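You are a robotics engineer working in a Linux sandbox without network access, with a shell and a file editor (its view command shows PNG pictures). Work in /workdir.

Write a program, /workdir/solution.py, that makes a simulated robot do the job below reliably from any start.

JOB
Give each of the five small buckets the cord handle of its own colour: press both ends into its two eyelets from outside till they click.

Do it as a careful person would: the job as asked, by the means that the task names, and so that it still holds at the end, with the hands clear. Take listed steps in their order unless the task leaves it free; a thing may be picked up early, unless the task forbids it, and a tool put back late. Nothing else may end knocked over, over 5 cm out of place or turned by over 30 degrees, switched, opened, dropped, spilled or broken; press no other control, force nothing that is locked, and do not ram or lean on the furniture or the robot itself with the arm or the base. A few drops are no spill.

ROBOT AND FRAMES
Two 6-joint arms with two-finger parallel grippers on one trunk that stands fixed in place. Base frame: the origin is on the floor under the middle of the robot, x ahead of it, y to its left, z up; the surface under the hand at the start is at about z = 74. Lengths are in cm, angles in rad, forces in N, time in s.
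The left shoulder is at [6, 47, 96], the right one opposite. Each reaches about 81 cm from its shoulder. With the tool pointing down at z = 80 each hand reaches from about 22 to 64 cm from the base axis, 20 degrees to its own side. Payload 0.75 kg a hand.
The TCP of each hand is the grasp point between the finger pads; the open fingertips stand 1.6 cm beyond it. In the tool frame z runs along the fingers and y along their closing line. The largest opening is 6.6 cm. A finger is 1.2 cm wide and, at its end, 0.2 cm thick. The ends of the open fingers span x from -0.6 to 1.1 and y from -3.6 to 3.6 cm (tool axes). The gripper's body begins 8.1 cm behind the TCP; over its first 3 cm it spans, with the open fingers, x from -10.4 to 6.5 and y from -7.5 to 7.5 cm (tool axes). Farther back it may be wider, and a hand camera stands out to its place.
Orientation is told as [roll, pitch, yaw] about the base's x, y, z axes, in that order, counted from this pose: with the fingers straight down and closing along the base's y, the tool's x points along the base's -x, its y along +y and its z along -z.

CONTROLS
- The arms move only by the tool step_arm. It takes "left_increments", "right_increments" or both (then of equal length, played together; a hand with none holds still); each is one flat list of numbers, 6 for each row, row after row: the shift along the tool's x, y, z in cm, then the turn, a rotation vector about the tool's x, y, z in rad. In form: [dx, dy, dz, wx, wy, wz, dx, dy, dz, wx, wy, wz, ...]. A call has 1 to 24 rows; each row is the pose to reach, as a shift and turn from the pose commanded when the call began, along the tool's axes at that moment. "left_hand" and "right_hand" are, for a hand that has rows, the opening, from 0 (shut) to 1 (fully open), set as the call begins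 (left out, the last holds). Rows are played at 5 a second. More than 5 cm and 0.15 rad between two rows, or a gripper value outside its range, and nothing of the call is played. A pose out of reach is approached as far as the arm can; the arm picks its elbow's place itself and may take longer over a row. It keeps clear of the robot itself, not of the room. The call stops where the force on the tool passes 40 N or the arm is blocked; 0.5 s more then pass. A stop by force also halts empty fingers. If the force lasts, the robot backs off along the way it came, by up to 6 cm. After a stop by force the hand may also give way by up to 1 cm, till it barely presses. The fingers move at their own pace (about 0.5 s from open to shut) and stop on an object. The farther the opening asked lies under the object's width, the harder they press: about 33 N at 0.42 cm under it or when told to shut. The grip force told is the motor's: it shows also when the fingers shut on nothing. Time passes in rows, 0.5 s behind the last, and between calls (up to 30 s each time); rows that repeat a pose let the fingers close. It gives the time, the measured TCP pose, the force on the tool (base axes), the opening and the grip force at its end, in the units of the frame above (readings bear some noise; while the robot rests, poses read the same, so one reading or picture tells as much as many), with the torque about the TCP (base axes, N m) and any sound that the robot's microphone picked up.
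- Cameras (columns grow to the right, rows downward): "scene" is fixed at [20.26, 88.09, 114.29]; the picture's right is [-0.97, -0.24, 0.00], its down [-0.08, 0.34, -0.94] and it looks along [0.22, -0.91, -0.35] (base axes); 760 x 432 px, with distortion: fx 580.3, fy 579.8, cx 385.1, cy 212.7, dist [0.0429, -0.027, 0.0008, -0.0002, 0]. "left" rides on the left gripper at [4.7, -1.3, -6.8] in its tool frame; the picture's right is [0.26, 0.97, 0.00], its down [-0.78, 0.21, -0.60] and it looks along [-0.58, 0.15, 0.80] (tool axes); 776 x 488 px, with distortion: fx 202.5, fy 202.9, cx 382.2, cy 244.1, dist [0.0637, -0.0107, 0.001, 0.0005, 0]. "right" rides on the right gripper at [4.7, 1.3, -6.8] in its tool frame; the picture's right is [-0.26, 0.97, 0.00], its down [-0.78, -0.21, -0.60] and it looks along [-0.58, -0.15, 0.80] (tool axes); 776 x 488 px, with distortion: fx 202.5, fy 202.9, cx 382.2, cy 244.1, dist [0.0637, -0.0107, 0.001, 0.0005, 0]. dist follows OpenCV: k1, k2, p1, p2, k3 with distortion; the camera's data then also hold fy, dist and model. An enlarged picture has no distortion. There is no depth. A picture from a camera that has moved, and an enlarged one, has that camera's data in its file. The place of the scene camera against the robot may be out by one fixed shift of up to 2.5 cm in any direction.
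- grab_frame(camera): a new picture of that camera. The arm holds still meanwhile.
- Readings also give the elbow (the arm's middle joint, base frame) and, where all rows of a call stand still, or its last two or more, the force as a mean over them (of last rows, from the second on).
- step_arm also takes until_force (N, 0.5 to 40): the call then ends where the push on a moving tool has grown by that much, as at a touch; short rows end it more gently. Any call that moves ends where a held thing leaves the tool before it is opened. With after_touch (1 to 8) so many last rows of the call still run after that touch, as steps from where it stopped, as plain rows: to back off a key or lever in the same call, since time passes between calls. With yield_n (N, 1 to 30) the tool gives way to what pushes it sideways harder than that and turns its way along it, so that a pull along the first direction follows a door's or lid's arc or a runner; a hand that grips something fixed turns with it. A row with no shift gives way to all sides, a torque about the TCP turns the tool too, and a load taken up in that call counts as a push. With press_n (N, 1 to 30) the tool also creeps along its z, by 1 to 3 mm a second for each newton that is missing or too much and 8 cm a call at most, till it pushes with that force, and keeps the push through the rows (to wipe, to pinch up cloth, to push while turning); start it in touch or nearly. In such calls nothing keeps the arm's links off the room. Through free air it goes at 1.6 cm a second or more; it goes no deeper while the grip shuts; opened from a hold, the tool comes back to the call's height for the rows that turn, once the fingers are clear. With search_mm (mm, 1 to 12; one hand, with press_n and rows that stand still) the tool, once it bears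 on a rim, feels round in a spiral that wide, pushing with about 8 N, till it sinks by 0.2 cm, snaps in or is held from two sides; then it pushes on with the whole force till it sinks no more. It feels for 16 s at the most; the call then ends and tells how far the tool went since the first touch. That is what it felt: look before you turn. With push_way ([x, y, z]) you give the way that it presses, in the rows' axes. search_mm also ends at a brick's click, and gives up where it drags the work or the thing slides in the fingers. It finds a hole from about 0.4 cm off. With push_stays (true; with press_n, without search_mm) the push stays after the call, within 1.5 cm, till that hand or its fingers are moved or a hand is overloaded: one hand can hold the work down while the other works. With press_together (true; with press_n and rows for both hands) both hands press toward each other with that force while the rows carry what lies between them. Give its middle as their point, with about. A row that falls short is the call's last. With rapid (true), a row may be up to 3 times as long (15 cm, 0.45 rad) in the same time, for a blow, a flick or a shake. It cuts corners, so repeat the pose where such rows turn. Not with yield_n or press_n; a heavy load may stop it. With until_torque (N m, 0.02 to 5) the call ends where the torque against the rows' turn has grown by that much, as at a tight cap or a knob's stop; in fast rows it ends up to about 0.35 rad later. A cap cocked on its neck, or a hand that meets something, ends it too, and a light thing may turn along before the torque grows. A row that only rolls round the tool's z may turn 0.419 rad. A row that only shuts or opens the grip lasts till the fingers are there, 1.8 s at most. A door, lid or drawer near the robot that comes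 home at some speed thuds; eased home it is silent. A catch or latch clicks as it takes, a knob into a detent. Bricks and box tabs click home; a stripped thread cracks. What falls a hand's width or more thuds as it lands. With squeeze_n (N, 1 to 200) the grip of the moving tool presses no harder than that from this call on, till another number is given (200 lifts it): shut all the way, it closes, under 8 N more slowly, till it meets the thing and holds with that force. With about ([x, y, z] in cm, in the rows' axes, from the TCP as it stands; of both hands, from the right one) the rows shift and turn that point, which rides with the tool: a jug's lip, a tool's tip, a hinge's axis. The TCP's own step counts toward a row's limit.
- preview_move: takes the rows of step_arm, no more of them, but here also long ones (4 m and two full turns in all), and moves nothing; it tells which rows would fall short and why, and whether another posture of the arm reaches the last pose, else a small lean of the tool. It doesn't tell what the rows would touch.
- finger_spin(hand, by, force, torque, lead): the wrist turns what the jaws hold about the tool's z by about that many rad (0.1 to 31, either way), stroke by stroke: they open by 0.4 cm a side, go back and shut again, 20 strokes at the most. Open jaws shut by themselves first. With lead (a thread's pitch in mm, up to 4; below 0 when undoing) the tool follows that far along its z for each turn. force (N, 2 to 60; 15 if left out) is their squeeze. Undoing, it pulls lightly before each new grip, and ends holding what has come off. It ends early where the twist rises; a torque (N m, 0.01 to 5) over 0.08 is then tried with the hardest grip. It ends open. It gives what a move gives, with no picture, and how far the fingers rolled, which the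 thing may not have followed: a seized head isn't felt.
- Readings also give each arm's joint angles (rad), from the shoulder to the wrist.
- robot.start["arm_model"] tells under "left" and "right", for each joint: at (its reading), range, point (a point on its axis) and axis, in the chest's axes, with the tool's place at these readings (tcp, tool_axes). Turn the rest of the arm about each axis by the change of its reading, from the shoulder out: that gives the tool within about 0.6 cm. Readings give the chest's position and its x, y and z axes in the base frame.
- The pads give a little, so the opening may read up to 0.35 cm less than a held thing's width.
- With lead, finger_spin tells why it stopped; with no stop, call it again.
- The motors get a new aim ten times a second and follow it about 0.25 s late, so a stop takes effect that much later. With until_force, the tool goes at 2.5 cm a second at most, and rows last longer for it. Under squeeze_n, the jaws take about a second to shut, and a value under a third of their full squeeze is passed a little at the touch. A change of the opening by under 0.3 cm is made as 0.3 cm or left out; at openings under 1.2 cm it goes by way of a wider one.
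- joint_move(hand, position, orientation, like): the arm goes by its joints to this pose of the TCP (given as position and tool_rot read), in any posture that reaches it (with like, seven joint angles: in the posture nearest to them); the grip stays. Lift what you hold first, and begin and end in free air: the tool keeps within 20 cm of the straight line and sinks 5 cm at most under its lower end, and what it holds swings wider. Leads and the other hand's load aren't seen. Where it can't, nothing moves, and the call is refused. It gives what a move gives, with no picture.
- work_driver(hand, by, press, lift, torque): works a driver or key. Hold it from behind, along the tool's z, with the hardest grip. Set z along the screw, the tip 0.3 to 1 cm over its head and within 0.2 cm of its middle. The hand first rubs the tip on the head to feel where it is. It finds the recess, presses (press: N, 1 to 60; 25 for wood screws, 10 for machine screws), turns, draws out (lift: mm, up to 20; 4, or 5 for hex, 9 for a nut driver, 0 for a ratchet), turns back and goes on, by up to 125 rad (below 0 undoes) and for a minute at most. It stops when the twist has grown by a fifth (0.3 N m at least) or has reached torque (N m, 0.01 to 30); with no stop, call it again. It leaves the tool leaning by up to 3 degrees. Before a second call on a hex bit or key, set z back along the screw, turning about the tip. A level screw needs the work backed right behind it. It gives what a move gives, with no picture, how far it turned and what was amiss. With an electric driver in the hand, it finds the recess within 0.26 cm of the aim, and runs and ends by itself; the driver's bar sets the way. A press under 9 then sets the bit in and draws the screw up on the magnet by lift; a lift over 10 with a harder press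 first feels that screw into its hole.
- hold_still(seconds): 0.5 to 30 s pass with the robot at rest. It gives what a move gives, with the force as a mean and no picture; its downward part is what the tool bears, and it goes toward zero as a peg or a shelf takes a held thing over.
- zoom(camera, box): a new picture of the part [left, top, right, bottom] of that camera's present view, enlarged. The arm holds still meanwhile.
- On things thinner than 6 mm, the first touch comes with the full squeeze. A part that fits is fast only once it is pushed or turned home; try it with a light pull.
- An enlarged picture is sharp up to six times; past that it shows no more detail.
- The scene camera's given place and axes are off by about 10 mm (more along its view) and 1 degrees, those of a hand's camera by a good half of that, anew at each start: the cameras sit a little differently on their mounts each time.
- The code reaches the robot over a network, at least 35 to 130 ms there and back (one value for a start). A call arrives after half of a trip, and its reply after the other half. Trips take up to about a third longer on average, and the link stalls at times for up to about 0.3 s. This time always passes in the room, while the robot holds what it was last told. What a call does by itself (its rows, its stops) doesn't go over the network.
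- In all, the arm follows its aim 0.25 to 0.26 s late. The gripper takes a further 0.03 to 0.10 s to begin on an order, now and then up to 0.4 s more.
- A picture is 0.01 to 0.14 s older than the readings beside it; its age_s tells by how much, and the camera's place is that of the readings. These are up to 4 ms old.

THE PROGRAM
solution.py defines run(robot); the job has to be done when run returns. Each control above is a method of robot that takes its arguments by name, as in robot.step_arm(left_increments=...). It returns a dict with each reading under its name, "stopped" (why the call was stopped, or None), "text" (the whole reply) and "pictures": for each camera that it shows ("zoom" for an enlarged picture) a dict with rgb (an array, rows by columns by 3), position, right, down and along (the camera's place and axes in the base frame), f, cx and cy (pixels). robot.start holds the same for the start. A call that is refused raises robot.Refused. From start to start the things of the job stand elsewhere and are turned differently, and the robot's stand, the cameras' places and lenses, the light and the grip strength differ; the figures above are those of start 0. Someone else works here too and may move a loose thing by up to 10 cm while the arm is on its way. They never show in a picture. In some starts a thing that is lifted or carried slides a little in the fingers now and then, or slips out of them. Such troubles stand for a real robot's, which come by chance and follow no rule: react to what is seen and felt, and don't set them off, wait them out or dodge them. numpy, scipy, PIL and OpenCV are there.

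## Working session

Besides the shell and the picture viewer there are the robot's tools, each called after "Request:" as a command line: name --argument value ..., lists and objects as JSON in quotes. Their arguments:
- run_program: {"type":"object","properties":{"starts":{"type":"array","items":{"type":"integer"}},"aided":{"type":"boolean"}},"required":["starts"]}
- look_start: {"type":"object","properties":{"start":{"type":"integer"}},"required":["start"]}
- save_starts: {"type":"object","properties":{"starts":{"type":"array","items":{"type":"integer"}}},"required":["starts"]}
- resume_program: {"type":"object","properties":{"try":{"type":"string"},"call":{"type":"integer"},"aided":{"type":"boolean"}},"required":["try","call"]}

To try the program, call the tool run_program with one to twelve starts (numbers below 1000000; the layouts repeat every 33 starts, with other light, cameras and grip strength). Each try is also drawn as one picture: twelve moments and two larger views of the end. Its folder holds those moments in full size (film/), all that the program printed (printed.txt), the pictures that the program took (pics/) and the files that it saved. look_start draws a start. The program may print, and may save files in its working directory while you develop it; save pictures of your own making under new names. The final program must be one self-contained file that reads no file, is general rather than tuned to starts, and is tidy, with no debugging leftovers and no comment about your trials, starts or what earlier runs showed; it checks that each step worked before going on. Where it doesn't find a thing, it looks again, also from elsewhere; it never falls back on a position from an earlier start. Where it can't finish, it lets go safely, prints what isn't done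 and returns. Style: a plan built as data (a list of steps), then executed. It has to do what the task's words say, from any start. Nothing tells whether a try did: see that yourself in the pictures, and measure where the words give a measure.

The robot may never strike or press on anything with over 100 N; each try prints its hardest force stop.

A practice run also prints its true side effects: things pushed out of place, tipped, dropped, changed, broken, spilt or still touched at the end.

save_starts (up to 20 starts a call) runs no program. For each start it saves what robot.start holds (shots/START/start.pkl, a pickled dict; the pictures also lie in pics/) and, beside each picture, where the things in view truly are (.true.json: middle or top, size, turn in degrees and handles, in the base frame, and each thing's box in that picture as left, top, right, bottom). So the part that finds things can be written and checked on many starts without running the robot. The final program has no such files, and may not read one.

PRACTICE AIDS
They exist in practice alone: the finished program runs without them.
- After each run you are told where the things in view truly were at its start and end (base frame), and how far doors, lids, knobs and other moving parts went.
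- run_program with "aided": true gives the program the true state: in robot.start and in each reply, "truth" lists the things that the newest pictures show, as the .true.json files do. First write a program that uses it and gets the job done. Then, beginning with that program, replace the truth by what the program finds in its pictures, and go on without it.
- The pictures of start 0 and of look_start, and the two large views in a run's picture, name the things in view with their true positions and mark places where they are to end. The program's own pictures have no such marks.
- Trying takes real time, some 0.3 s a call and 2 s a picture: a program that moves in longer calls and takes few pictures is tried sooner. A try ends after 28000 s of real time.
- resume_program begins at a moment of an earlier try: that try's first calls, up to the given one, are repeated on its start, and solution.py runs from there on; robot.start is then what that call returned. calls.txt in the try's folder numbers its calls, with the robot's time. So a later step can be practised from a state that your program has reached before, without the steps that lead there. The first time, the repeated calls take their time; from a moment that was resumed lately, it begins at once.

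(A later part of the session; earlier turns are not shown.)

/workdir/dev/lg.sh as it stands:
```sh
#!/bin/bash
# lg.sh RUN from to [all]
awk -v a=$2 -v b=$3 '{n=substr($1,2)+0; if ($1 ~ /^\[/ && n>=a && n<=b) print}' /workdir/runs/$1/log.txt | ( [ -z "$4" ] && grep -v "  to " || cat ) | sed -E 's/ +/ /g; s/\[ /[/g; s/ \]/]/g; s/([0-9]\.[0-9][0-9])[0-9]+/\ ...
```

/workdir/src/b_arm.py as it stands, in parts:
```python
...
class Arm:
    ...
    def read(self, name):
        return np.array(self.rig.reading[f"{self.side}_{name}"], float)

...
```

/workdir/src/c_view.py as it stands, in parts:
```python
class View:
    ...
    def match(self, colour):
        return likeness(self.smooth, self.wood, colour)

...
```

```bash
cd /workdir; for r in runs/036_*; do echo == $r; grep -E "TROUBLE|ENTER|RESULT|END|Traceback" $r/log.txt | sed -E 's/ +/ /g; s/\[ /[/g; s/ \]/]/g; s/([0-9]\.[0-9][0-9])[0-9]+/\1/g; s/[()]//g' | cut -c1-60; done
```

```text
== runs/036_start100
[121] ENTER 0 [True, True] [[0.21, -0.00, 0.02], [0.24, 0.02
[125] RESULT purple 2
[238] ENTER 0 [False, True] [[0.22, 0.04, 0.00], [0.20, -0.0
[257] ENTER 2 [True, True] [[0.21, -0.00, -0.00], [0.25, 0.0
[264] RESULT green 1
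[282] ENTER 2 [True] [[0.31, 0.00, -0.07]] [[-0.23, -0.19, -
[286] RESULT green 1
[382] ENTER 1 [False, False] [[0.21 , 0.05, -0.00], [0.23, -
[403] ENTER 2 [True, False] [[0.25, 0.03, -0.04], [0.24, 0.0
[409] TROUBLE black press_ends_in the black bucket has left 
[419] TROUBLE black bring_bucket the black bucket is not whe
[490] ENTER 0 [False, False] [[0.32, 0.02, -0.01], [0.34, -0
[497] TROUBLE black press_ends_in the black bucket has left 
[549] TROUBLE black take_both_ends the black cord's end is n
[624] TROUBLE black take_both_ends the fingers did not get t
[679] TROUBLE black take_both_ends the fingers did not get t
[679] END ['green', 2, 0, 'yellow', 0, 0, 'orange', 0, 0, 'p
== runs/036_start103
[101] ENTER 0 [True, False] [[0.29, -0.03, -0.01], [0.21, 0.
[121] ENTER 2 [False, False] [[0.28, 0.02, 0.03], [0.24, -0.
[140] ENTER 1 [False, False] [[0.32, 0.00, -0.01], [0.17, 0.
[159] ENTER 0 [False, False] [[0.33, -0.00, 0.07], [0.26, 0.
[165] TROUBLE green press_ends_in the green bucket has left 
[224] ENTER 2 [True, True] [[0.31, -0.02 , -0.06], [0.23, 0.
[228] RESULT green 2
[324] ENTER 1 [False, True] [[0.24, -0.06, 0.04], [0.20, 0.0
[344] ENTER 2 [False, False] [[0.29, 0.04, 0.05], [0.27, -0.
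[365] ENTER 0 [False, True] [[0.22, -0.02, -0.00], [0.22, -0
[386] ENTER 2 [False, False] [[0.23 , 0.02, 0.00], [0.26, -0
[405] ENTER 2 [True, True] [[0.21, -0.01, 0.04], [0.26, -0.0
[412] RESULT purple 1
[429] ENTER 1 [False] [[0.24, -0.04 , 0.05]] [[-0.23, -0.07,
[430] TROUBLE purple press_ends_in the purple cord's pins ke
[448] ENTER 2 [True] [[0.16, -0.04, 0.03]] [[-0.32, 0.02, -0
[452] RESULT purple 1
[487] TROUBLE black pick_cord a move was stopped: stopped in
[507] TROUBLE black pick_cord no end of the black cord can b
[637] ENTER 0 [False, True] [[0.23, -0.00, 0.01], [0.26, -0.
[656] ENTER 0 [True, True] [[0.29, -0.02, -0.04], [0.32, 0.0
[660] RESULT yellow 2
[775] ENTER 0 [False, True] [[0.30, 0.00, 0.06], [0.33, -0.0
[796] ENTER 2 [False, False] [[0.34, -0.01, 0.00], [0.33, -0
[802] TROUBLE orange press_ends_in the orange bucket has lef
[863] ENTER 0 [False, True] [[0.28, 0.06, -0.01], [0.21, 0.0
[883] ENTER 0 [True, True] [[0.27, -0.06, 0.05], [0.28, 0.00
[887] RESULT orange 2
[928] TROUBLE black pick_cord a move was stopped: stopped in
[964] TROUBLE black pick_cord no end of the black cord can b
[999] TROUBLE black pick_cord no end of the black cord can b
[1034] TROUBLE black pick_cord no end of the black cord can 
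[1034] END ['green', 2, 1, 'yellow', 2, 0, 'orange', 2, 1, '
== runs/036_start104
[99] ENTER 2 [False, False] [[0.34 , -0.04, -0.08], [0.18, 0
[103] TROUBLE green press_ends_in the green bucket has left 
[163] ENTER 2 [False, False] [[0.27, 0.03, -0.03], [0.34, -0
[183] ENTER 2 [True, True] [[0.16, 0.03, 0.04], [0.18, 0.03,
[190] RESULT green 1
[207] ENTER 2 [True] [[0.16, 0.02, 0.02]] [[-0.1 , -0.14, -0
[215] RESULT green 0
[230] ENTER 1 [True] [[0.24, 0.02, -0.01]] [[-0.14, -0.14, 0
[234] RESULT green 1
[331] ENTER 0 [False, True] [[0.32, 0.05 , -0.01], [0.31, 0.
[350] ENTER 2 [True, True] [[0.16 , 0.03, 0.02], [0.21, -0.0
[357] RESULT yellow 1
[374] ENTER 1 [True] [[0.20, -0.06, 0.04]] [[-0.10, -0.04, -
[382] RESULT yellow 0
[389] TROUBLE yellow press_ends_in the plug has shifted in t
[402] TROUBLE yellow take_both_ends the yellow cord's end is
[451] ENTER 1 [True] [[0.36, 0.12, -0.04]] [[-0.24, -0.11, 0
[456] RESULT yellow 1
[529] TROUBLE black take_both_ends the black cord's end is n
[566] TROUBLE black take_both_ends the black cord's end is n
[591] TROUBLE black take_both_ends the black cord's end is n
[620] TROUBLE black take_both_ends the black cord's end is n
[645] TROUBLE black take_both_ends the black cord's end is n
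[672] TROUBLE black take_both_ends the black cord's end is n
[672] END ['green', 2, 1, 'yellow', 2, 2, 'orange', 0, 0, 'p
== runs/036_start105
[100] ENTER 2 [True, True] [[0.33, -0.02, 0.04], [0.19, -0.0
[104] RESULT green 2
[198] ENTER 2 [True, True] [[0.28, -0.02, 0.03], [0.26, 0.06
[202] RESULT purple 2
[298] ENTER 2 [True, True] [[0.24, 0. , -0.02], [0.24, -0.01
[302] RESULT yellow 2
[396] ENTER 2 [True, False] [[0.29, -0.04 , 0.01], [0.29, 0.
[416] ENTER 1 [True, True] [[0.24, -0.06, 0.07], [0.26, 0.03
[420] RESULT orange 2
[513] TROUBLE black take_both_ends the black cord's end is n
[559] ENTER 0 [False, True] [[0.27 , -0.04, 0.04], [0.24, -0
[579] ENTER 0 [True, True] [[0.22, 0.02, 0.06], [0.25, -0.01
[586] RESULT black 0
[605] ENTER 1 [False, True] [[0.24, -0.02 , -0.04], [0.25, -
[624] ENTER 2 [False, True] [[0.23, -0.00, 0.04], [0.22, 0.0
[643] ENTER 0 [False, False] [[0.21 , 0.02, 0.01], [0.28, -0
[662] ENTER 0 [True, True] [[0.29, -0.02, 0.01], [0.20, 0.02
[670] RESULT black 1
[674] TROUBLE black press_ends_in the black cord's pins keep
[692] ENTER 1 [True] [[0.2 , 0.00, -0.00]] [[0.05, 0.13, -0.
[700] RESULT black 1
[730] END ['green', 2, 0, 'yellow', 2, 0, 'orange', 2, 0, 'p
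== runs/036_start106
[120] ENTER 2 [True, False] [[0.22 , -0.02, 0.06], [0.23, 0.
[141] ENTER 2 [True, True] [[0.31, 0.02, -0.03], [0.24, -0.0
[145] RESULT green 2
[264] ENTER 2 [False, True] [[0.25, -0.03, -0.01], [0.19 , -
[283] ENTER 0 [True, True] [[0.32, 0.01, -0.06], [0.26, 0.03
[287] RESULT orange 2
[383] ENTER 0 [False, False] [[0.23, 0.00, 0.03], [0.30, -0.
[389] TROUBLE yellow press_ends_in the yellow bucket has lef
[451] ENTER 0 [False, False] [[0.19, 0.03, 0.04], [0.33, 0.0
[471] ENTER 1 [True, True] [[0.18, -0.02, 0.06], [0.32, 0.04
[475] RESULT yellow 2
[542] TROUBLE black take_both_ends the black cord's end is n
[557] TROUBLE black take_both_ends the black cord's end is n
[580] TROUBLE black take_both_ends the black cord's end is n
[603] TROUBLE black take_both_ends the black cord's end is n
[626] TROUBLE black take_both_ends the black cord's end is n
[649] TROUBLE black take_both_ends the black cord's end is n
[649] END ['green', 2, 0, 'yellow', 2, 1, 'orange', 2, 0, 'p
== runs/036_start99
[101] ENTER 0 [True, True] [[0.25 , -0.02, 0.02], [0.28, -0.
[105] RESULT green 2
[200] ENTER 1 [True, True] [[0.22, 0.00, 0.03], [0.27, 0.01,
[207] RESULT orange 1
[224] ENTER 0 [False] [[0.27, 0.03, -0.03]] [[-0.35, 0.06, -
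[239] ENTER 2 [True] [[0.33, 0.05 , 0.04]] [[-0.37, -0.14, -
[247] RESULT orange 0
[261] ENTER 2 [True] [[0.23, -0.01, -0.05]] [[-0.38, -0.14, 
[270] RESULT orange 0
[285] ENTER 1 [True] [[0.2 , 0.05, 0.03]] [[-0.15, -0.16, -0
[295] RESULT orange 0
[302] TROUBLE orange press_ends_in the plug has shifted in t
[341] ENTER 2 [True] [[0.31 , -0.04, 0.02]] [[-0.27, -0.05, 
[351] RESULT orange 0
[364] ENTER 2 [False] [[0.29, -0.06, 0.05]] [[-0.63, 0.13 , 
[379] ENTER 1 [True] [[0.24, 0.05, -0.06]] [[-0.48, -0.02, 0
[389] RESULT orange 0
[403] ENTER 2 [False] [[0.19, 0.03, 0.04]] [[-0.57 , 0.02, 0
[417] ENTER 1 [False] [[0.31, -0.02, 0.02]] [[-0.51, 0.20, 0
[433] ENTER 1 [False] [[0.19 , 0.04, -0.02]] [[-0.36, -0.01,
[434] TROUBLE orange press_ends_in the orange cord's pins ke
[447] TROUBLE orange take_both_ends the orange cord's end is
[498] ENTER 1 [True] [[0.24, -0.05, 0.02]] [[-0.12 , -0.08, 
[508] RESULT orange 0
[522] ENTER 0 [True] [[0.25, -0.03 , -0.00]] [[-0.27, 0.03, 
[532] RESULT orange 0
[548] ENTER 1 [True] [[0.25, -0.01, 0.01]] [[-0.05, -0.19, -
[558] RESULT orange 0
[567] TROUBLE orange press_ends_in the plug has shifted in t
[605] ENTER 1 [True] [[0.24, -0.03, -0.01]] [[-0.33, -0.03, 
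[615] RESULT orange 0
[631] ENTER 2 [True] [[0.18, 0.02 , 0.07]] [[-0.31, -0.03, -
[641] RESULT orange 0
[648] TROUBLE orange press_ends_in the plug has shifted in t
[687] ENTER 0 [True] [[0.24, 0.06 , -0.00]] [[-0.04, -0.04, 
[692] RESULT orange 1
[788] ENTER 0 [False, True] [[0.15, -0.06, 0.01], [0.23, 0.0
[809] ENTER 1 [True, True] [[0.23, -0.02, -0.02], [0.34, 0.0
[816] RESULT yellow 1
[835] ENTER 1 [True] [[0.18, -0.05, -0.04]] [[-0.03, 0.02 , 
[839] RESULT yellow 1
[874] TROUBLE black pick_cord a move was stopped: stopped in
[900] TROUBLE black pick_cord a move was stopped: stopped in
[1031] ENTER 0 [False, False] [[0.24, 0.00, 0.], [0.18, 0.02
[1050] ENTER 0 [True, True] [[0.28, 0.00, 0.00], [0.23, -0.0
[1054] RESULT purple 2
[1084] TROUBLE black pick_cord the right hand cannot reach [
[1120] TROUBLE black pick_cord the right hand cannot reach [
[1156] TROUBLE black pick_cord the right hand cannot reach [
[1192] TROUBLE black pick_cord the right hand cannot reach [
[1192] END ['green', 2, 0, 'yellow', 2, 0, 'orange', 2, 5, '
```

View /workdir/runs/036_start105/film.png

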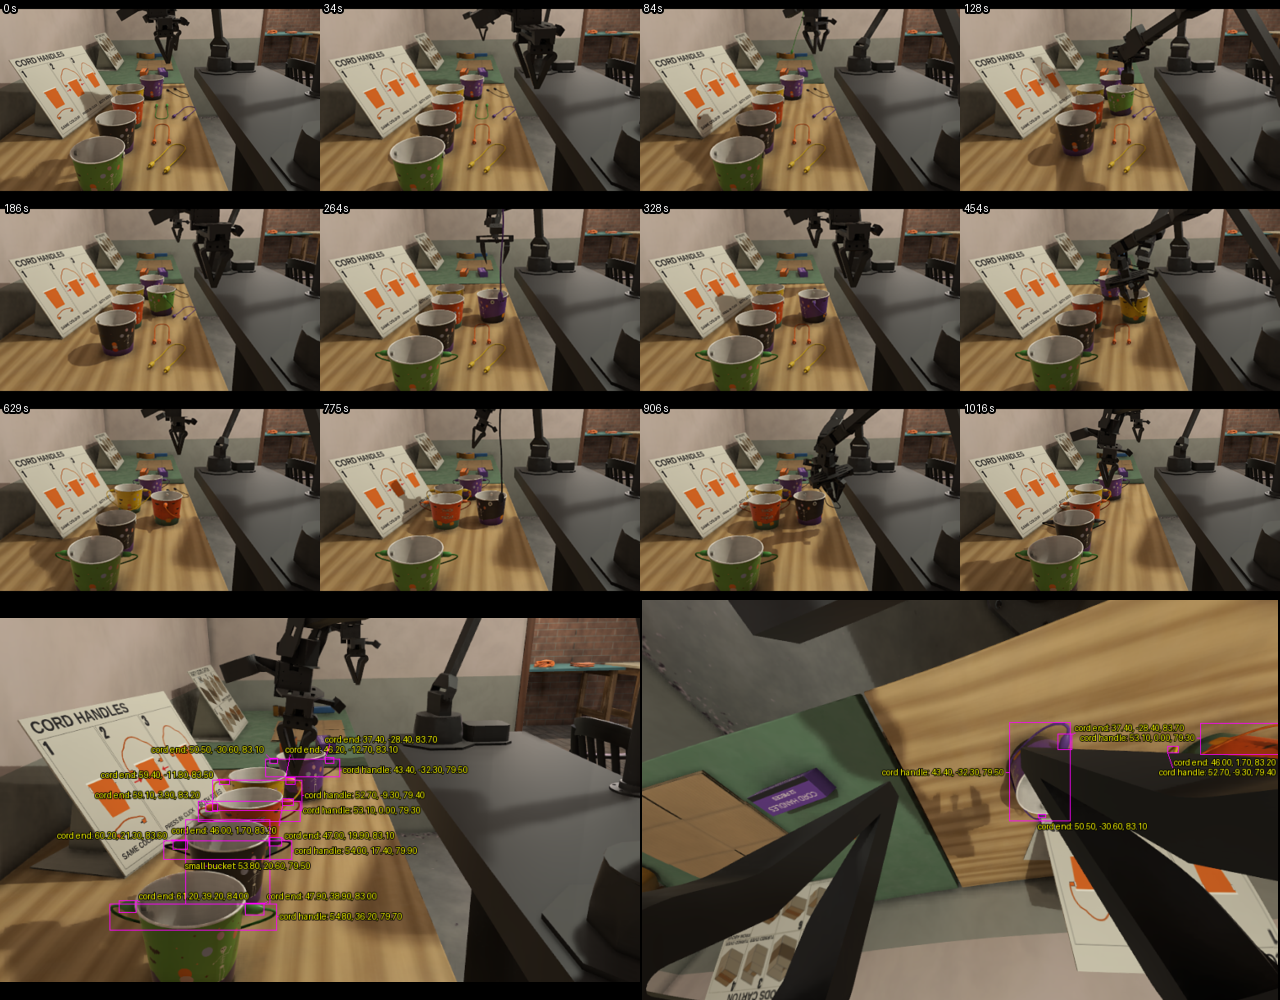

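```bash
cd /workdir; for r in runs/036_*; do echo $r $(ls $r/pics | wc -l) $(stat -c %y $r/log.txt | cut -c12-19) $(stat -c %y $r/film.png | cut -c12-19) $(grep STATE $r/log.txt | tail -1); done; ls runs/036_start105 | head -5; ls runs/036_start105/film; ls runs/036_start105/pics | head -4; cat dev/lib.py dev/show.py dev/crop.py
```

```text
runs/036_start100 506 04:12:21 00:00:00 [679] STATE end cpu 75 t 945.9
runs/036_start103 804 04:22:41 00:00:00 [1034] STATE end cpu 129 t 1443.9
runs/036_start104 474 04:13:14 00:00:00 [672] STATE end cpu 76 t 928.6
runs/036_start105 520 04:13:34 00:00:00 [730] STATE end cpu 69 t 1015.5
runs/036_start106 470 04:11:14 00:00:00 [649] STATE end cpu 75 t 913.3
runs/036_start99 794 04:29:48 00:00:00 [1192] STATE end cpu 129 t 1593.3
104_green_release_ends.state
107_green_put_back.state
134_purple_pick_cord.state
146_purple_bring_bucket.state
164_purple_take_both_ends.state
00_0s.png
01_34s.png
02_84s.png
03_128s.png
04_186s.png
05_264s.png
06_328s.png
07_454s.png
08_629s.png
09_775s.png
10_906s.png
11_1016s.png
000_left.json
000_left.png
000_right.json
000_right.png
import pickle,glob,json,os,sys
src=''.join(open(f).read() for f in sorted(glob.glob('/workdir/src/*.py')))
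exec(compile(src,'SRC','exec'))
np.set_printoptions(suppress=True,linewidth=200,precision=3)
def note(*a): pass
class FR:
    def __init__(s,start): s.start=start
def load(run):
    run=run if run.startswith('/') else '/workdir/runs/'+run
    d=pickle.load(open(run+'/log.pkl','rb'))
    fs=[f for f in sorted(glob.glob(run+'/pics/*.png'),key=lambda f:int(os.path.basename(f).split('_')[0]))]
    es=[e for e in d['log'] if 'pic' in e]
    fs=fs[len(fs)-len(es):]
    last=d['start']
    for i,e in enumerate(d['log']):
        e['i']=i+1+d.get('base',0)
        if 'left_position' in e: last=e
        if 'pic' in e: e['file']=fs[e['npic']]; e['read']=last
    d['pics']=es
    return d
def rgb(e): return cv2.imread(e['file'])[...,::-1].copy()
def plot(series,name='/workdir/dev/m.jpg',n=3,w=420,h=300):
    ims=[]
    for title,sets in series:
        im=np.full((h,w,3),255,np.uint8)
        X=np.concatenate([np.array(s[0],float) for s in sets]);Y=np.concatenate([np.array(s[1],float) for s in sets])
        x0,x1,y0,y1=X.min(),X.max()+1e-9,Y.min(),Y.max()+1e-9
        f=lambda x,y:(int(10+(x-x0)/(x1-x0)*(w-20)),int(h-10-(y-y0)/(y1-y0)*(h-40)))
        cv2.line(im,f(x0,0),f(x1,0),(200,200,200));cv2.line(im,f(0,y0),f(0,y1),(200,200,200))
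        for k,s in enumerate(sets):
            for x,y in zip(*s): cv2.circle(im,f(x,y),2,[(0,0,255),(0,150,0),(255,0,0),(0,150,255),(200,0,200),(0,0,0)][k%6],-1)
        cv2.putText(im,f'{title} x[{x0:.3g},{x1:.3g}] y[{y0:.3g},{y1:.3g}]',(3,15),0,.45,(0,0,0))
        cv2.rectangle(im,(0,0),(w-1,h-1),(0,0,0)); ims.append(im)
    while len(ims)%n: ims.append(ims[0]*0)
    cv2.imwrite(name,np.vstack([np.hstack(ims[i:i+n]) for i in range(0,len(ims),n)]))
def tile(ims,n=2,w=776,h=None,name='/workdir/dev/m.jpg',labels=None):
    h=h or int(w*488/776); out=[]
    for k,im in enumerate(ims):
        if im.ndim==2: im=np.dstack([im]*3)
        s=min(w/im.shape[1],h/im.shape[0]); im=cv2.resize(im.astype(np.uint8),None,fx=s,fy=s,interpolation=cv2.INTER_AREA)[:h,:w]
        o=np.zeros((h,w,3),np.uint8); o[:im.shape[0],:im.shape[1]]=im[...,::-1]
        if labels: cv2.putText(o,str(labels[k]),(4,14),0,0.45,(0,0,0),3); cv2.putText(o,str(labels[k]),(4,14),0,0.45,(255,255,255),1)
        out.append(o)
    while len(out)%n: out.append(out[0]*0)
    cv2.imwrite(name,np.vstack([np.hstack(out[i:i+n]) for i in range(0,len(out),n)]),[1,92])
def toolpose(e,side):
    r=e['read'] if 'read' in e else e
    return np.array(r[side+'_position']),Rotation.from_euler('xyz',r[side+'_tool_rot']).as_matrix()@FINGERS_DOWN
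def mount0(e,side):
    t,R=toolpose(e,side); p=e['pic']
    return R.T@(p['position']-t), turn(turn_of(R.T@np.array([p['right'],p['down'],p['along']]).T))
def dots(im,uv,c=(0,255,255),r=1):
    for u in np.asarray(uv).reshape(-1,2):
        if np.isfinite(u).all() and abs(u).max()<5000: cv2.circle(im,tuple(u.round().astype(int)),r,c,-1)
def truth0(n,name='cord end'):
    T={}
    for c in ('scene','left','right'):
        for t in json.load(open(f'/workdir/shots/{n%33}/pics/000_{c}.true.json'))['things']:
            if t['name']==name: T[tuple(t['centre'])]=t
    return list(T.values())
class Replay:
    def __init__(s,run,n):
        s.d=load(run); s.start=dict(s.d['start'],pictures=pickle.load(open(f'/workdir/shots/{n%33}/start.pkl','rb'))['pictures']); s.i=0
    def __getattr__(s,name):
        def call(**k):
            e=s.d['log'][s.i]; s.i+=1; assert e['call']==name,(s.i,name,e['call'])
            if 'pic' in e: e=dict(e,pictures={'zoom' if name=='zoom' else k['camera']:dict(e['pic'],rgb=rgb(e))})
            return e
        return call
def state(path):
    class U(pickle.Unpickler):
        def persistent_load(s,i): return None if i=='robot' else globals()[i]
    return U(open(sorted(glob.glob(path if path[0]=='/' else '/workdir/runs/'+path),key=lambda f:int(os.path.basename(f).split('_')[0]))[0],'rb')).load()
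def checkpoint(*a): pass
def viewof(rig,e):
    rig.reading=e['read']; a=getattr(rig,e['args']['camera']); return a.view(dict(e['pic'],rgb=rgb(e))),a
def track(run):
    """per step_arm call and arm: dict(i, side, order, q0, q, F, rows)"""
    d=load(run); sc=state(run+'/*.state'); rig=sc.rig; rig.reading=d['start']; out=[]
    aim={a:a.chain(a.joints+[0,-.012,0,0,0,0])[:2] for a in rig.arms}; q={a:a.joints for a in rig.arms}
    for e in d['log']:
        if e['call']!='step_arm': continue
        rig.reading=e
        for a in rig.arms:
            inc=e['args'].get(a.side+'_increments'); o0=a.inverse(*aim[a])
            if inc: p,r=aim[a]; aim[a]=(p+r@inc[-6:-3],r@turn(inc[-3:]))
            out.append(dict(i=e['i'],arm=a,order=a.inverse(*aim[a]),o0=o0,q0=q[a],q=a.joints,F=a.read('contact_force'),rows=len(inc or [])//6,w=a.width,run=run)); q[a]=a.joints
            if e['stopped']: aim[a]=a.told
    return out
from lib import *
run=sorted(glob.glob('/workdir/runs/'+sys.argv[1]+'*'))[0]
d=load(run); P=d['pics']; n=int(sys.argv[2]); w=int(sys.argv[3]); sel=sys.argv[4:]
Q=[]
for s in sel:
    a,b=(s.split('-')+[s])[:2]; Q+=[e for e in P if int(a)<=e['i']<=int(b)]
tile([rgb(e) for e in Q],n,w,labels=[f"{e['i']} {e['args']['camera']}" for e in Q])
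from lib import *
run=sorted(glob.glob('/workdir/runs/'+sys.argv[1]+'*'))[0]
d=load(run); P={e['i']:e for e in d['pics']}; n=int(sys.argv[2]); w=int(sys.argv[3]); x0,y0,x1,y1=map(int,sys.argv[4].split(','))
I=[int(a) for a in sys.argv[5:]]
tile([rgb(P[i])[y0:y1,x0:x1] for i in I],n,w,int(w*(y1-y0)/(x1-x0)),labels=I)
```

```bash
cd /workdir; dev/lg.sh 036_start103 78 142 1
```

```text
[78] shut 1.12 33.2
[79] held left [-1.00 0.00 1.08] [-0.98 0.00 0.19] 0.59 fault 0.31
[80] to left [33. 8.5 106.] err [-0.09 0. 0.02] F [2.9 -3.6 2.3] w 1.12
[80] to right [33. -8.5 106.] err [0.06 -0.07 -0.1] F [-0.3 1.1 1.3] w 1.12
[81] held left [-1.02 -0.00 1.16] [-0.98 0.00 0.19] 0.66 fault 0.24
[82] held right [-1.13 -0.01 1.34] [-0.98 -0.00 0.18] 0.6 fault 0.38
[82] STATE green_press_ends_in cpu 23 t 141.2
[83] to left [34.4 5.2 99.1] err [0.01 -0.04 -0.15] F [-2. 5. -1.7] w 1.12
[83] to right [37.1 -13.3 99.3] err [-0.04 0.11 0.06] F [-4.4 -3.1 -1.6] w 1.12
[84] to left [33.4 5.1 92.1] err [-0.09 0.03 -0.1] F [0.5 -0.5 1.1] w 1.12
[84] to right [36.1 -13.5 92.3] err [0.03 -0.02 0.05] F [1.4 0.9 0.5] w 1.12
[85] eyelet left [40.83 2.68 83.15] [-0.12 0.99 0.00] 45 0.93 rel [-1.44 -6.97 -7.96]
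[86] eyelet right [42.22 -9.01 83.19] [0.1 -0.99 -0.00] 45 0.98 rel [-1.72 6.80 -8.09]
[87] to left [33.7 5.2 85.6] err [-0.09 0.1 0.01] F [0.8 -1.5 1.4] w 1.12
[87] to right [36.4 -13.1 85.8] err [-0.18 -0.05 -0.09] F [1. -0.3 1.7] w 1.12
[87] STATE ready cpu 23 t 148.7
[88] to left [40.2 5.9 84.2] err [0.21 0.04 -0.1] F [-3.3 4.5 0.1] w 1.12
[88] to right [42.9 -12.4 84.3] err [-0.07 0.07 -0.23] F [-5. -3.5 0.] w 1.12
[89] eyelet left [40.92 2.67 83.05] [-0.11 0.99 -0.01] 37 0.71 rel [-1.44 0.12 -0.00]
[90] eyelet right [42.26 -8.85 82.88] [0.09 -0.99 -0.01] 37 0.69 rel [-1.48 0.11 -0.11]
[91] held left [-0.99 0.00 1.10] [-0.98 0.01 0.20] 0.54 fault 0.32
[92] held right [-1.10 -0.00 1.29] [-0.98 -0.01 0.18] 0.58 fault 0.29
[93] to left nudge err [0.12 0.01 0.11] F [1.8 -2.1 0.] trim [1. -0. 3. 1. -3. -1.]
[93] to right nudge err [0.07 0.02 0.03] F [1. 0.6 -0.6] trim [1. -2. 3. -1. -2. 1.]
[94] to left nudge err [0.09 0. 0.07] F [1.4 -0.4 0.6] trim [1. -0. 5. 4. -4. -7.]
[94] to right nudge err [0.01 0.07 0.05] F [-0.9 -0.6 -0.2] trim [0. -1. 4. -1. -1. 0.]
[95] eyelet left [40.89 2.66 83.04] [-0.11 0.99 -0.01] 32 0.59 rel [-0.69 0.11 -0.08]
[96] eyelet right [42.29 -8.83 82.90] [0.07 -0.99 -0.03] 28 0.54 rel [-0.64 -0.00 -0.04]
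[97] to left nudge err [-0.04 0.05 -0.08] F [-0.7 -0.1 0.4] trim [1. 0. 2. 4. -1. -3.]
[97] to right nudge err [-0.04 0.04 0.02] F [-2.4 -0.9 0.4] trim [-0. -1. 4. -2. -2. 2.]
[98] to left nudge err [0.03 0.05 -0.02] F [0.2 -1. -0.8] trim [2. 0. 2. 3. -2. -4.]
[98] to right nudge err [0.02 0.03 0.03] F [-1.5 -0.7 -0.4] trim [0. -2. 6. -3. -3. 2.]
[100] washer [0. 0.1 0.2] 19.14
[101] washer [0. -0.3 0.2] 12.58
[101] ENTER 0 [True, False] [[0.29, -0.03, -0.01], [0.21, 0.02, 0.03]] [[-0.11, -0.13, 0.07], [-0.03, 0.22, 0.01]]
[102] to left nudge err [-0.09 -0.1 0.05] F [-1.8 2.1 -0.8] trim [-0. 0. 3. 3. -4. -5.]
[102] to right nudge err [-0.09 -0.03 0.] F [2.6 2.2 0.4] trim [-1. -1. 5. -2. -4. 6.]
[103] to left [33.3 5.1 91.9] err [0.18 0.13 -0.13] F [2.3 -4. -1.5] w 1.12
[103] to right [35.8 -12.8 91.9] err [0.15 0.19 -0.15] F [4.3 3.1 0.1] w 1.12
[104] eyelet left [40.84 2.67 83.10] [-0.10 0.99 0.00] 45 0.94 rel [-1.48 -6.77 -7.80]
[105] eyelet right [42.16 -8.94 83.14] [0.08 -0.99 0.00] 45 0.97 rel [-1.06 6.7 -7.62]
[106] to left [33.8 5.2 85.5] err [0.06 0.13 -0.13] F [0.8 0. 1.] w 1.12
[106] to right [36.2 -12.9 85.6] err [-0.15 0.02 -0.05] F [0.1 0.9 2.] w 1.12
[106] STATE ready cpu 25 t 167.4
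[107] to left [40.3 5.9 84.1] err [0.09 0.05 -0.07] F [-3.5 4.1 0.2] w 1.12
[107] to right [42.7 -12.3 84.2] err [-0.03 0. -0.15] F [-5.7 -3. 0.3] w 1.12
[108] eyelet left [40.90 2.68 83.05] [-0.10 0.99 -0.01] 39 0.75 rel [-1.42 0.03 0.00]
[109] eyelet right [42.10 -8.83 82.81] [0.08 -0.99 -0.00] 34 0.62 rel [-1.51 -0.01 -0.18]
[110] held left [-0.97 -0.00 1.06] [-0.97 0.00 0.20] 0.54 fault 0.38
[111] held right [-1.08 0.00 1.27] [-0.98 -0.00 0.17] 0.57 fault 0.25
[112] to left nudge err [0.13 -0.01 0.02] F [1.5 -2.5 0.3] trim [0. -2. 4. 3. -3. -6.]
[112] to right nudge err [0.04 -0. -0.06] F [1.8 1.4 0.5] trim [0. -2. 3. 1. -2. 1.]
[113] to left nudge err [0. 0.03 -0.03] F [-0.2 0.8 -0.4] trim [1. -1. 2. 3. -1. -10.]
[113] to right nudge err [0.15 0.17 0.17] F [-3.2 -2.7 -0.4] trim [-0. -3. 8. -0. -2. -0.]
[114] eyelet left [40.85 2.70 83.06] [-0.1 0.99 -0.01] 35 0.66 rel [-0.70 0.05 0.02]
[115] eyelet right [42.13 -8.72 82.77] [0.06 -0.99 -0.01] 17 0.42 rel [-0.63 -0.13 -0.22]
[116] to left nudge err [0.02 -0.04 -0.03] F [2. -3.8 0.4] trim [1. -2. 1. 2. 2. -7.]
[116] to right nudge err [-0.06 -0.09 -0.04] F [1.4 1.1 -0.4] trim [1. -2. 6. -1. -2. 3.]
[117] to left nudge err [-0.03 0.04 0.01] F [1.2 -1.1 -0.6] trim [1. -2. 3. 2. -2. -6.]
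[117] to right nudge err [-0.1 0.03 -0.02] F [-2.4 -2.6 -0.1] trim [-1. -2. 5. 0. -3. -0.]
[118] to right nudge err [-0.04 0. 0.03] F [-2.4 -2.5 -0.9] trim [-1. -3. 7. -1. -5. 4.]
[120] washer [0. -0.85 0.25] 7.82
[121] washer [0. -0.35 0.35] 11.55
[121] ENTER 2 [False, False] [[0.28, 0.02, 0.03], [0.24, -0.03, 0.02]] [[-0.18, -0.13, -0.11], [-0.03, 0.36 , -0.02]]
[122] to left nudge err [-0.03 -0.02 0.] F [-1.7 2.7 -0.3] trim [0. -2. 3. 1. -3. -4.]
[122] to right nudge err [-0. 0.02 -0.07] F [3.4 3. -0.6] trim [-1. -2. 4. -0. -1. 6.]
[123] to left [33.3 5.2 91.9] err [0.13 -0.14 0.07] F [3.6 -3.7 -0.9] w 1.12
[123] to right [35.6 -12.6 91.8] err [0.23 -0.03 0.05] F [3.9 3.3 -0.6] w 1.12
[124] eyelet left [42.44 2.98 82.99] [0.02 1. 0.01] 44 0.7 rel [-0.19 -8.57 -8.12]
[125] eyelet right [41.98 -8.71 83.12] [-0.05 -0.99 0.00] 45 0.99 rel [-2.22 6.39 -7.70]
[126] to left [35.8 6.4 85.3] err [0.12 -0.16 0.01] F [0.5 0.3 1.3] w 1.12
[126] to right [35.6 -11.8 85.6] err [0.02 0.08 -0.08] F [-0.3 -0.5 2.6] w 1.12
[126] STATE ready cpu 28 t 188.4
[127] to left [42.3 6.2 83.9] err [0.01 -0.05 -0.03] F [-3.5 4. -0.2] w 1.12
[127] to right [42.1 -12.1 84.2] err [0.05 0.1 -0.06] F [-5.1 -3.6 0.4] w 1.12
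[128] eyelet left [42.36 2.99 83.06] [0.03 0.99 -0.00] 38 0.75 rel [-1.33 0.07 0.08]
[129] eyelet right [42.00 -8.58 82.86] [-0.06 -0.99 -0.00] 31 0.62 rel [-1.43 -0.05 -0.21]
[130] held left [-0.95 -0.00 1.06] [-0.97 0.00 0.20] 0.6 fault 0.4
[131] held right [-1.10 -0.00 1.20] [-0.99 -0.00 0.09] 0.46 fault 0.59
[132] to left nudge err [0.16 -0.06 0.08] F [1.6 -2. -0.7] trim [1. -1. 4. -0. -2. -7.]
[132] to right nudge err [0.03 -0. 0.05] F [0.2 -0.6 -0.3] trim [1. -2. 4. -2. -5. 6.]
[133] to left nudge err [0.08 0.05 0.05] F [2. -2.2 0.7] trim [3. -1. 5. -2. -1. -4.]
[133] to right nudge err [-0. 0.06 -0.] F [1. 1.3 0.9] trim [-0. -3. 6. 1. -5. 2.]
[134] eyelet left [42.37 3.01 83.08] [0.04 0.99 -0.01] 33 0.63 rel [-0.72 0.07 -0.03]
[135] eyelet right [42.05 -8.49 82.83] [-0.06 -0.99 -0.00] 31 0.59 rel [-0.73 0.05 -0.02]
[136] to left nudge err [-0.11 0.01 -0.05] F [1.6 -2.6 -0.6] trim [2. -1. 4. -1. -3. -4.]
[136] to right nudge err [0.05 -0.03 0.02] F [-1.5 -1.9 -1.6] trim [0. -1. 4. 0. -3. 0.]
[137] to left nudge err [0. 0.08 -0.01] F [0.8 -0.5 0.2] trim [2. -1. 4. 1. -5. -4.]
[137] to right nudge err [0.01 0.07 -0.01] F [1.3 0.6 -0.2] trim [-0. -2. 5. 0. -2. 1.]
[139] washer [0. 0.4 0.35] 17.77
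[140] washer [0. 0.35 0.3] 15.93
[140] ENTER 1 [False, False] [[0.32, 0.00, -0.01], [0.17, 0.00, -0.00]] [[0.11, -0.15, -0.25], [-0.02, 0.16, -0.04]]
[141] to left nudge err [-0.09 -0. -0.1] F [-2.3 1.2 -0.8] trim [1. -1. 2. 1. -3. -1.]
[141] to right nudge err [-0.11 0.07 0.09] F [-0.1 -0.1 -0.3] trim [-1. -1. 4. -2. -3. 4.]
[142] to left [35.3 6.6 91.9] err [0.05 -0.1 0.] F [2.6 -3.5 -0.7] w 1.12
[142] to right [35. -11.4 91.7] err [-0.09 0.08 -0.08] F [3.8 4.5 0.2] w 1.12
```

```bash
cd /workdir/dev; python3 show.py 036_start103 4 420 89-92 95-96 100-101 114-115 120-121 134-135 139-140
```

```text
(no output)
```

View /workdir/dev/m.jpg

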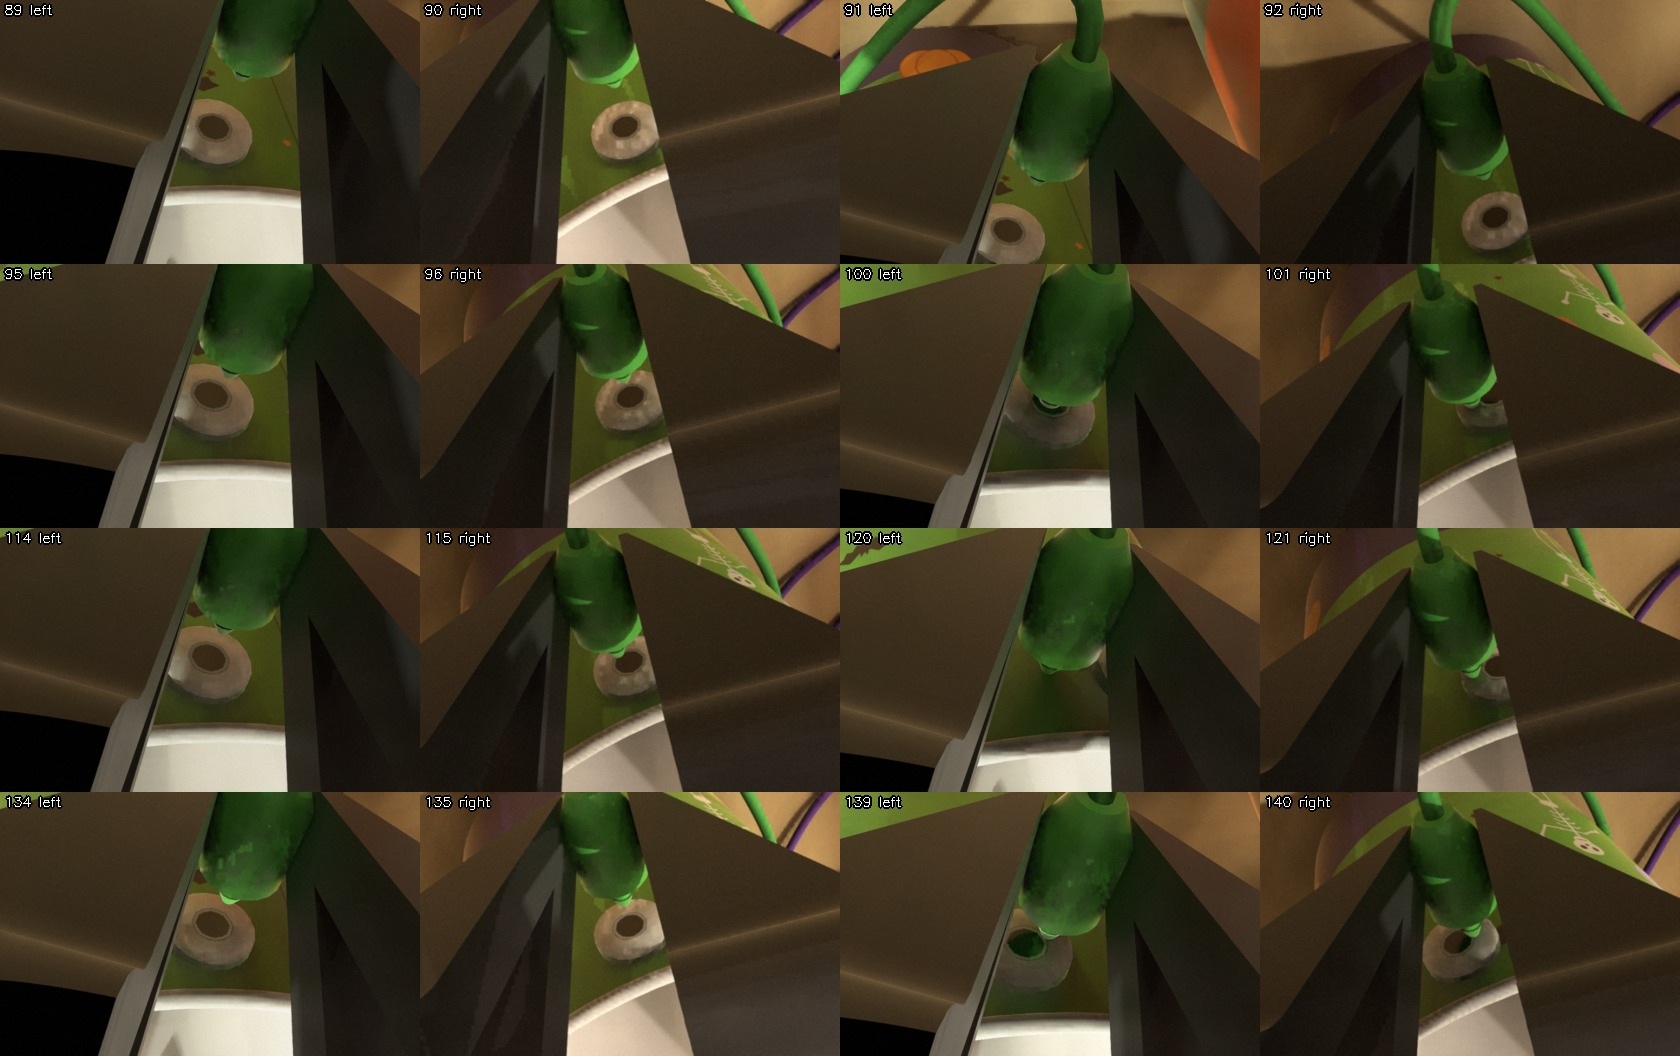

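```bash
cd /workdir; cat > dev/ent.py <<'E'
import re,glob,sys,numpy as np
np.set_printoptions(suppress=True,precision=2,linewidth=200)
rows=[]
for f in sorted(glob.glob(f'/workdir/runs/{sys.argv[1]}*/log.txt')):
    L=open(f).read().split('\n')
    for i,l in enumerate(L):
        if 'ENTER' in l:
            m=re.match(r'\[(\d+)\] ENTER (\d) (\[.*?\]) (.*)',l); ins=eval(m[3]); v=np.array([float(x) for x in re.findall(r'-?\d+\.\d*',m[4])]).reshape(2,-1,3)
            if len(ins)==2: rows.append((int(m[2]),ins,v,f.split('/')[-2],int(m[1])))
for mode in range(3):
    R=[r for r in rows if r[0]==mode]; print('mode',mode,len(R),sum(all(r[1]) for r in R))
    for r in sorted(R,key=lambda r:sum(r[1])): print('  ',r[3][9:],r[4],np.array(r[1],int),r[2][0][:,0],r[2][1].ravel())
E
python3 dev/ent.py 036; dev/lg.sh 036_start99 198 297 | grep -E "squeeze|HEARD|RESULT|ENTER|held|washer" | cut -c1-130
```

```text
mode 0 23 8
   100 490 [0 0] [0.32 0.34] [-0.33  0.1  -0.03 -0.3   0.01 -0.01]
   103 159 [0 0] [0.33 0.26] [-0.34 -0.    0.01 -0.33 -0.12  0.06]
   105 643 [0 0] [0.21 0.28] [-0.28  0.12  0.04 -0.36  0.02  0.07]
   106 383 [0 0] [0.24 0.3 ] [-0.24  0.06 -0.02 -0.25  0.03  0.03]
   106 451 [0 0] [0.2  0.34] [-0.31  0.03  0.04 -0.29  0.01  0.02]
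   99 1031 [0 0] [0.25 0.19] [-0.19  0.01  0.09 -0.15  0.05  0.  ]
   100 238 [0 1] [0.23 0.21] [ 0.02 -0.1  -0.19 -0.14  0.12  0.01]
   103 101 [1 0] [0.3  0.22] [-0.12 -0.14  0.07 -0.03  0.23  0.01]
   103 365 [0 1] [0.22 0.22] [-0.09 -0.16 -0.01 -0.07  0.13 -0.02]
   103 637 [0 1] [0.24 0.26] [-0.28  0.14 -0.02 -0.21  0.19 -0.03]
   103 775 [0 1] [0.31 0.34] [-0.25  0.01 -0.01 -0.25 -0.07 -0.09]
   103 863 [0 1] [0.28 0.22] [-0.24 -0.17  0.06 -0.09  0.03 -0.15]
   104 331 [0 1] [0.32 0.31] [-0.12 -0.13 -0.18 -0.1   0.07  0.05]
   105 559 [0 1] [0.27 0.25] [-0.18  0.07  0.01 -0.2   0.03 -0.07]
   99 788 [0 1] [0.16 0.23] [-0.15  0.1   0.04 -0.14  0.04 -0.07]
   100 121 [1 1] [0.22 0.24] [-0.1  -0.19 -0.04 -0.04  0.02 -0.01]
   103 656 [1 1] [0.29 0.32] [-0.12 -0.3   0.   -0.08  0.23  0.07]
   103 883 [1 1] [0.28 0.28] [-0.11 -0.08  0.03 -0.07  0.08 -0.09]
   105 579 [1 1] [0.23 0.26] [-0.05 -0.21  0.01 -0.03  0.06 -0.18]
   105 662 [1 1] [0.3 0.2] [-0.21 -0.01  0.01 -0.04  0.11 -0.02]
   106 283 [1 1] [0.33 0.27] [-0.07 -0.05  0.   -0.04  0.15 -0.03]
   99 101 [1 1] [0.25 0.29] [-0.01 -0.12  0.01 -0.25  0.17  0.09]
   99 1050 [1 1] [0.29 0.23] [-0.02 -0.14 -0.02 -0.14  0.13 -0.08]
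mode 1 8 4
   100 382 [0 0] [0.21 0.23] [-0.37  0.09  0.02 -0.36  0.09 -0.06]
   103 140 [0 0] [0.33 0.18] [ 0.11 -0.15 -0.26 -0.03  0.16 -0.04]
   103 324 [0 1] [0.24 0.21] [-0.05 -0.07 -0.   -0.    0.11 -0.11]
   105 605 [0 1] [0.24 0.25] [ 0.   -0.11 -0.08  0.01  0.15 -0.1 ]
   105 416 [1 1] [0.24 0.27] [-0.13 -0.14 -0.01 -0.1   0.1  -0.09]
   106 471 [1 1] [0.18 0.32] [ 0.01 -0.19 -0.03 -0.19  0.15  0.01]
   99 200 [1 1] [0.22 0.27] [-0.17 -0.02 -0.03 -0.18  0.03 -0.04]
   99 809 [1 1] [0.23 0.34] [-0.13 -0.03 -0.03 -0.01  0.23 -0.13]
mode 2 20 9
   103 121 [0 0] [0.28 0.25] [-0.18 -0.13 -0.11 -0.04  0.36 -0.02]
   103 344 [0 0] [0.3  0.28] [-0.18 -0.2  -0.21 -0.07  0.11 -0.18]
   103 386 [0 0] [0.23 0.27] [-0.33 -0.12 -0.01 -0.29  0.03 -0.13]
   103 796 [0 0] [0.34 0.33] [-0.39  0.05 -0.11 -0.4   0.01 -0.06]
   104 99 [0 0] [0.34 0.18] [-0.17 -0.18 -0.15 -0.24  0.12 -0.04]
   104 163 [0 0] [0.28 0.35] [ 0.03 -0.13 -0.3  -0.17  0.15 -0.13]
   100 403 [1 0] [0.26 0.24] [-0.21  0.07 -0.21 -0.48 -0.19  0.04]
   105 396 [1 0] [0.29 0.3 ] [-0.27 -0.17 -0.03 -0.26 -0.05 -0.15]
   105 624 [0 1] [0.23 0.23] [-0.19 -0.1  -0.13 -0.04  0.11 -0.11]
   106 120 [1 0] [0.22 0.23] [-0.1  -0.25 -0.2  -0.13  0.22 -0.04]
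   106 264 [0 1] [0.25 0.19] [-0.16 -0.01 -0.19 -0.26  0.3   0.15]
   100 257 [1 1] [0.21 0.26] [-0.01 -0.11 -0.27 -0.21  0.3  -0.08]
   103 224 [1 1] [0.32 0.23] [-0.11 -0.18 -0.11 -0.18  0.2  -0.01]
   103 405 [1 1] [0.22 0.27] [-0.17 -0.04 -0.16 -0.04  0.16 -0.07]
   104 183 [1 1] [0.16 0.18] [-0.06 -0.07 -0.34 -0.34  0.07 -0.02]
   104 350 [1 1] [0.16 0.21] [ 0.01 -0.09 -0.31 -0.13  0.15 -0.05]
   105 100 [1 1] [0.33 0.19] [-0.17 -0.1  -0.15  0.01  0.17 -0.01]
   105 198 [1 1] [0.28 0.27] [-0.09 -0.14 -0.02 -0.14  0.1  -0.13]
   105 298 [1 1] [0.25 0.24] [-0.1  -0.15 -0.06 -0.12  0.16 -0.11]
   106 141 [1 1] [0.32 0.24] [-0.22 -0.16 -0.06 -0.12  0.41 -0.05]
[199] washer [0. 0.2 0.2] 15.79
[200] washer [0. -0.1 0.2] 22.0
[200] ENTER 1 [True, True] [[0.22, 0.00, 0.03], [0.27, 0.01, -0.02]] [[-0.17, -0.01, -0.03], [-0.18, 0.02, -0.04]]
[201] squeeze 7 [[-0.29, -0.05, -0.01], [8., -1., -0.], [-0.18, 0.01, -0.09], [11., -1., -0.]]
[202] squeeze 12 [[-0.36, -0.05, -0.04], [13., 0., -1.], [-0.3 , -0.06, -0.03], [10., 1., 0.]]
[203] HEARD snap
[203] squeeze 15 [[-0.64, 0.14, 0.01], [14., -1., -0.], [-0.38, -0.21, -0.04], [15., -2., -1.]]
[204] squeeze 17 [[-0.63, 0.15, 0.02], [14., -2., 0.], [-0.38, -0.2 , -0.04], [14., 1., -0.]]
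[205] squeeze 19 [[-0.63, 0.15, 0.02], [18., -1., 1.], [-0.39, -0.22, -0.04], [18., 0., 0.]]
[206] squeeze 21 [[-0.64, 0.15, 0.03], [19., -1., -2.], [-0.4 , -0.22, -0.03], [20., -1., 0.]]
[207] RESULT orange 1
[217] held left [-1.17 0.01 1.28] [-0.98 -0. 0.15] 0.7 fault 0.32
[224] washer [0. -0.75 0.35] 6.03
[224] ENTER 0 [False] [[0.27, 0.03, -0.03]] [[-0.35, 0.06, -0.01]]
[233] held left [-1.13 0.01 1.25] [-0.98 0.00 0.17] 0.65 fault 0.22
[239] washer [0. -0.05 0.1] 20.83
[239] ENTER 2 [True] [[0.33, 0.05 , 0.04]] [[-0.37, -0.14, -0.01]]
[240] squeeze 7 [[-0.43, -0.03, 0.05], [9., 0., 1.], [-0.7 , -0.02, -0.04], [8., 0., 0.]]
[241] squeeze 12 [[-0.48, -0. , 0.07], [11., 1., 2.], [-0.67, -0.05, -0.09], [16., -1., -2.]]
[242] squeeze 15 [[-0.5 , 0.01, 0.05], [15., 1., 1.], [-0.66, -0.02, -0.09], [20., -2., -2.]]
[243] squeeze 17 [[-0.51, 0.01, 0.06], [15., -1., 2.], [-0.65, -0.01, -0.11], [22., -1., -1.]]
[244] squeeze 19 [[-0.53, 0. , 0.07], [18., -1., 2.], [-0.64, 0.04, -0.13], [22., -0., -1.]]
[245] squeeze 21 [[-0.52, -0. , 0.08], [21., 2., 1.], [-0.65, 0. , -0.15], [24., -1., -2.]]
[246] squeeze 23 [[-0.53, 0. , 0.09], [23., -0., 1.], [-0.67, 0.03, -0.15], [25., -1., -1.]]
[247] RESULT orange 0
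[254] held left [-1.09 -0.00 1.19] [-0.99 -0.00 0.13] 0.62 fault 0.35
[261] washer [0. -0.1 0.25] 23.0
[261] ENTER 2 [True] [[0.23, -0.01, -0.05]] [[-0.38, -0.14, 0.01]]
[262] squeeze 7 [[-0.45, -0.06, 0.07], [8., 1., 0.], [-0.69, 0.11, 0.18], [3., 2., -2.]]
[263] squeeze 12 [[-0.52, -0.05, 0.1], [13., -2., 1.], [-0.68, 0.1 , 0.21], [11., 1., -2.]]
[264] squeeze 15 [[-0.5 , -0. , 0.12], [16., -0., 1.], [-0.71, 0.11, 0.21], [13., 2., -1.]]
[265] squeeze 17 [[-0.51, -0.02, 0.14], [18., 0., 1.], [-0.69, 0.12, 0.23], [16., 1., -4.]]
[266] squeeze 19 [[-0.54, -0.02, 0.15], [20., -1., 1.], [-0.68, 0.12, 0.25], [15., 1., -2.]]
[267] squeeze 21 [[-0.53, -0.04, 0.18], [21., -1., 1.], [-0.67, 0.1 , 0.26], [23., 1., -4.]]
[268] squeeze 23 [[-0.53, -0.06, 0.19], [24., -1., 1.], [-0.67, 0.09, 0.27], [23., 1., -3.]]
[269] squeeze 25 [[-0.59, -0.07, 0.2], [24., -2., 2.], [-0.7 , 0.05, 0.31], [24., 1., -3.]]
[270] RESULT orange 0
[277] held left [-0.97 -0.00 1.06] [-1. -0.00 0.02] 0.6 fault 0.97
[285] washer [0. -0.05 0.2] 23.0
[285] ENTER 1 [True] [[0.2 , 0.05, 0.03]] [[-0.15, -0.16, -0.04]]
[286] squeeze 7 [[-0.32, -0.04, -0.04], [8., -1., 1.], [-0.73, 0.23, 0.23], [8., 1., -2.]]
[287] squeeze 12 [[-0.36, 0.08, 0.], [12., 0., 2.], [-0.7 , 0.21, 0.23], [12., 1., -2.]]
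[288] squeeze 15 [[-0.37, 0.07, 0.01], [16., 1., 1.], [-0.71, 0.22, 0.24], [17., -0., -3.]]
[289] squeeze 17 [[-0.37, 0.07, 0.02], [17., -1., 1.], [-0.71, 0.23, 0.24], [17., 1., -2.]]
[290] squeeze 19 [[-0.38, 0.07, 0.03], [19., 0., 1.], [-0.71, 0.24, 0.24], [19., 1., -2.]]
[291] squeeze 21 [[-0.39, 0.05, 0.01], [20., -2., 2.], [-0.71, 0.24, 0.23], [22., 0., -2.]]
[292] squeeze 23 [[-0.39, 0.06, 0.01], [22., -2., 2.], [-0.72, 0.2 , 0.22], [20., 1., -1.]]
[293] squeeze 25 [[-0.46, 0.01, -0.01], [22., -3., 3.], [-0.71, 0.19, 0.24], [27., -1., -2.]]
[294] squeeze 27 [[-0.51, 0.09, 0.], [26., 1., 0.], [-0.86, 0.2 , 0.29], [22., 2., -2.]]
[295] RESULT orange 0
```

```bash
cd /workdir/dev; python3 show.py 036_start99 4 420 199-200 209-210 231-233 236-239 254 261 277 285 341 687
```

```text
(no output)
```

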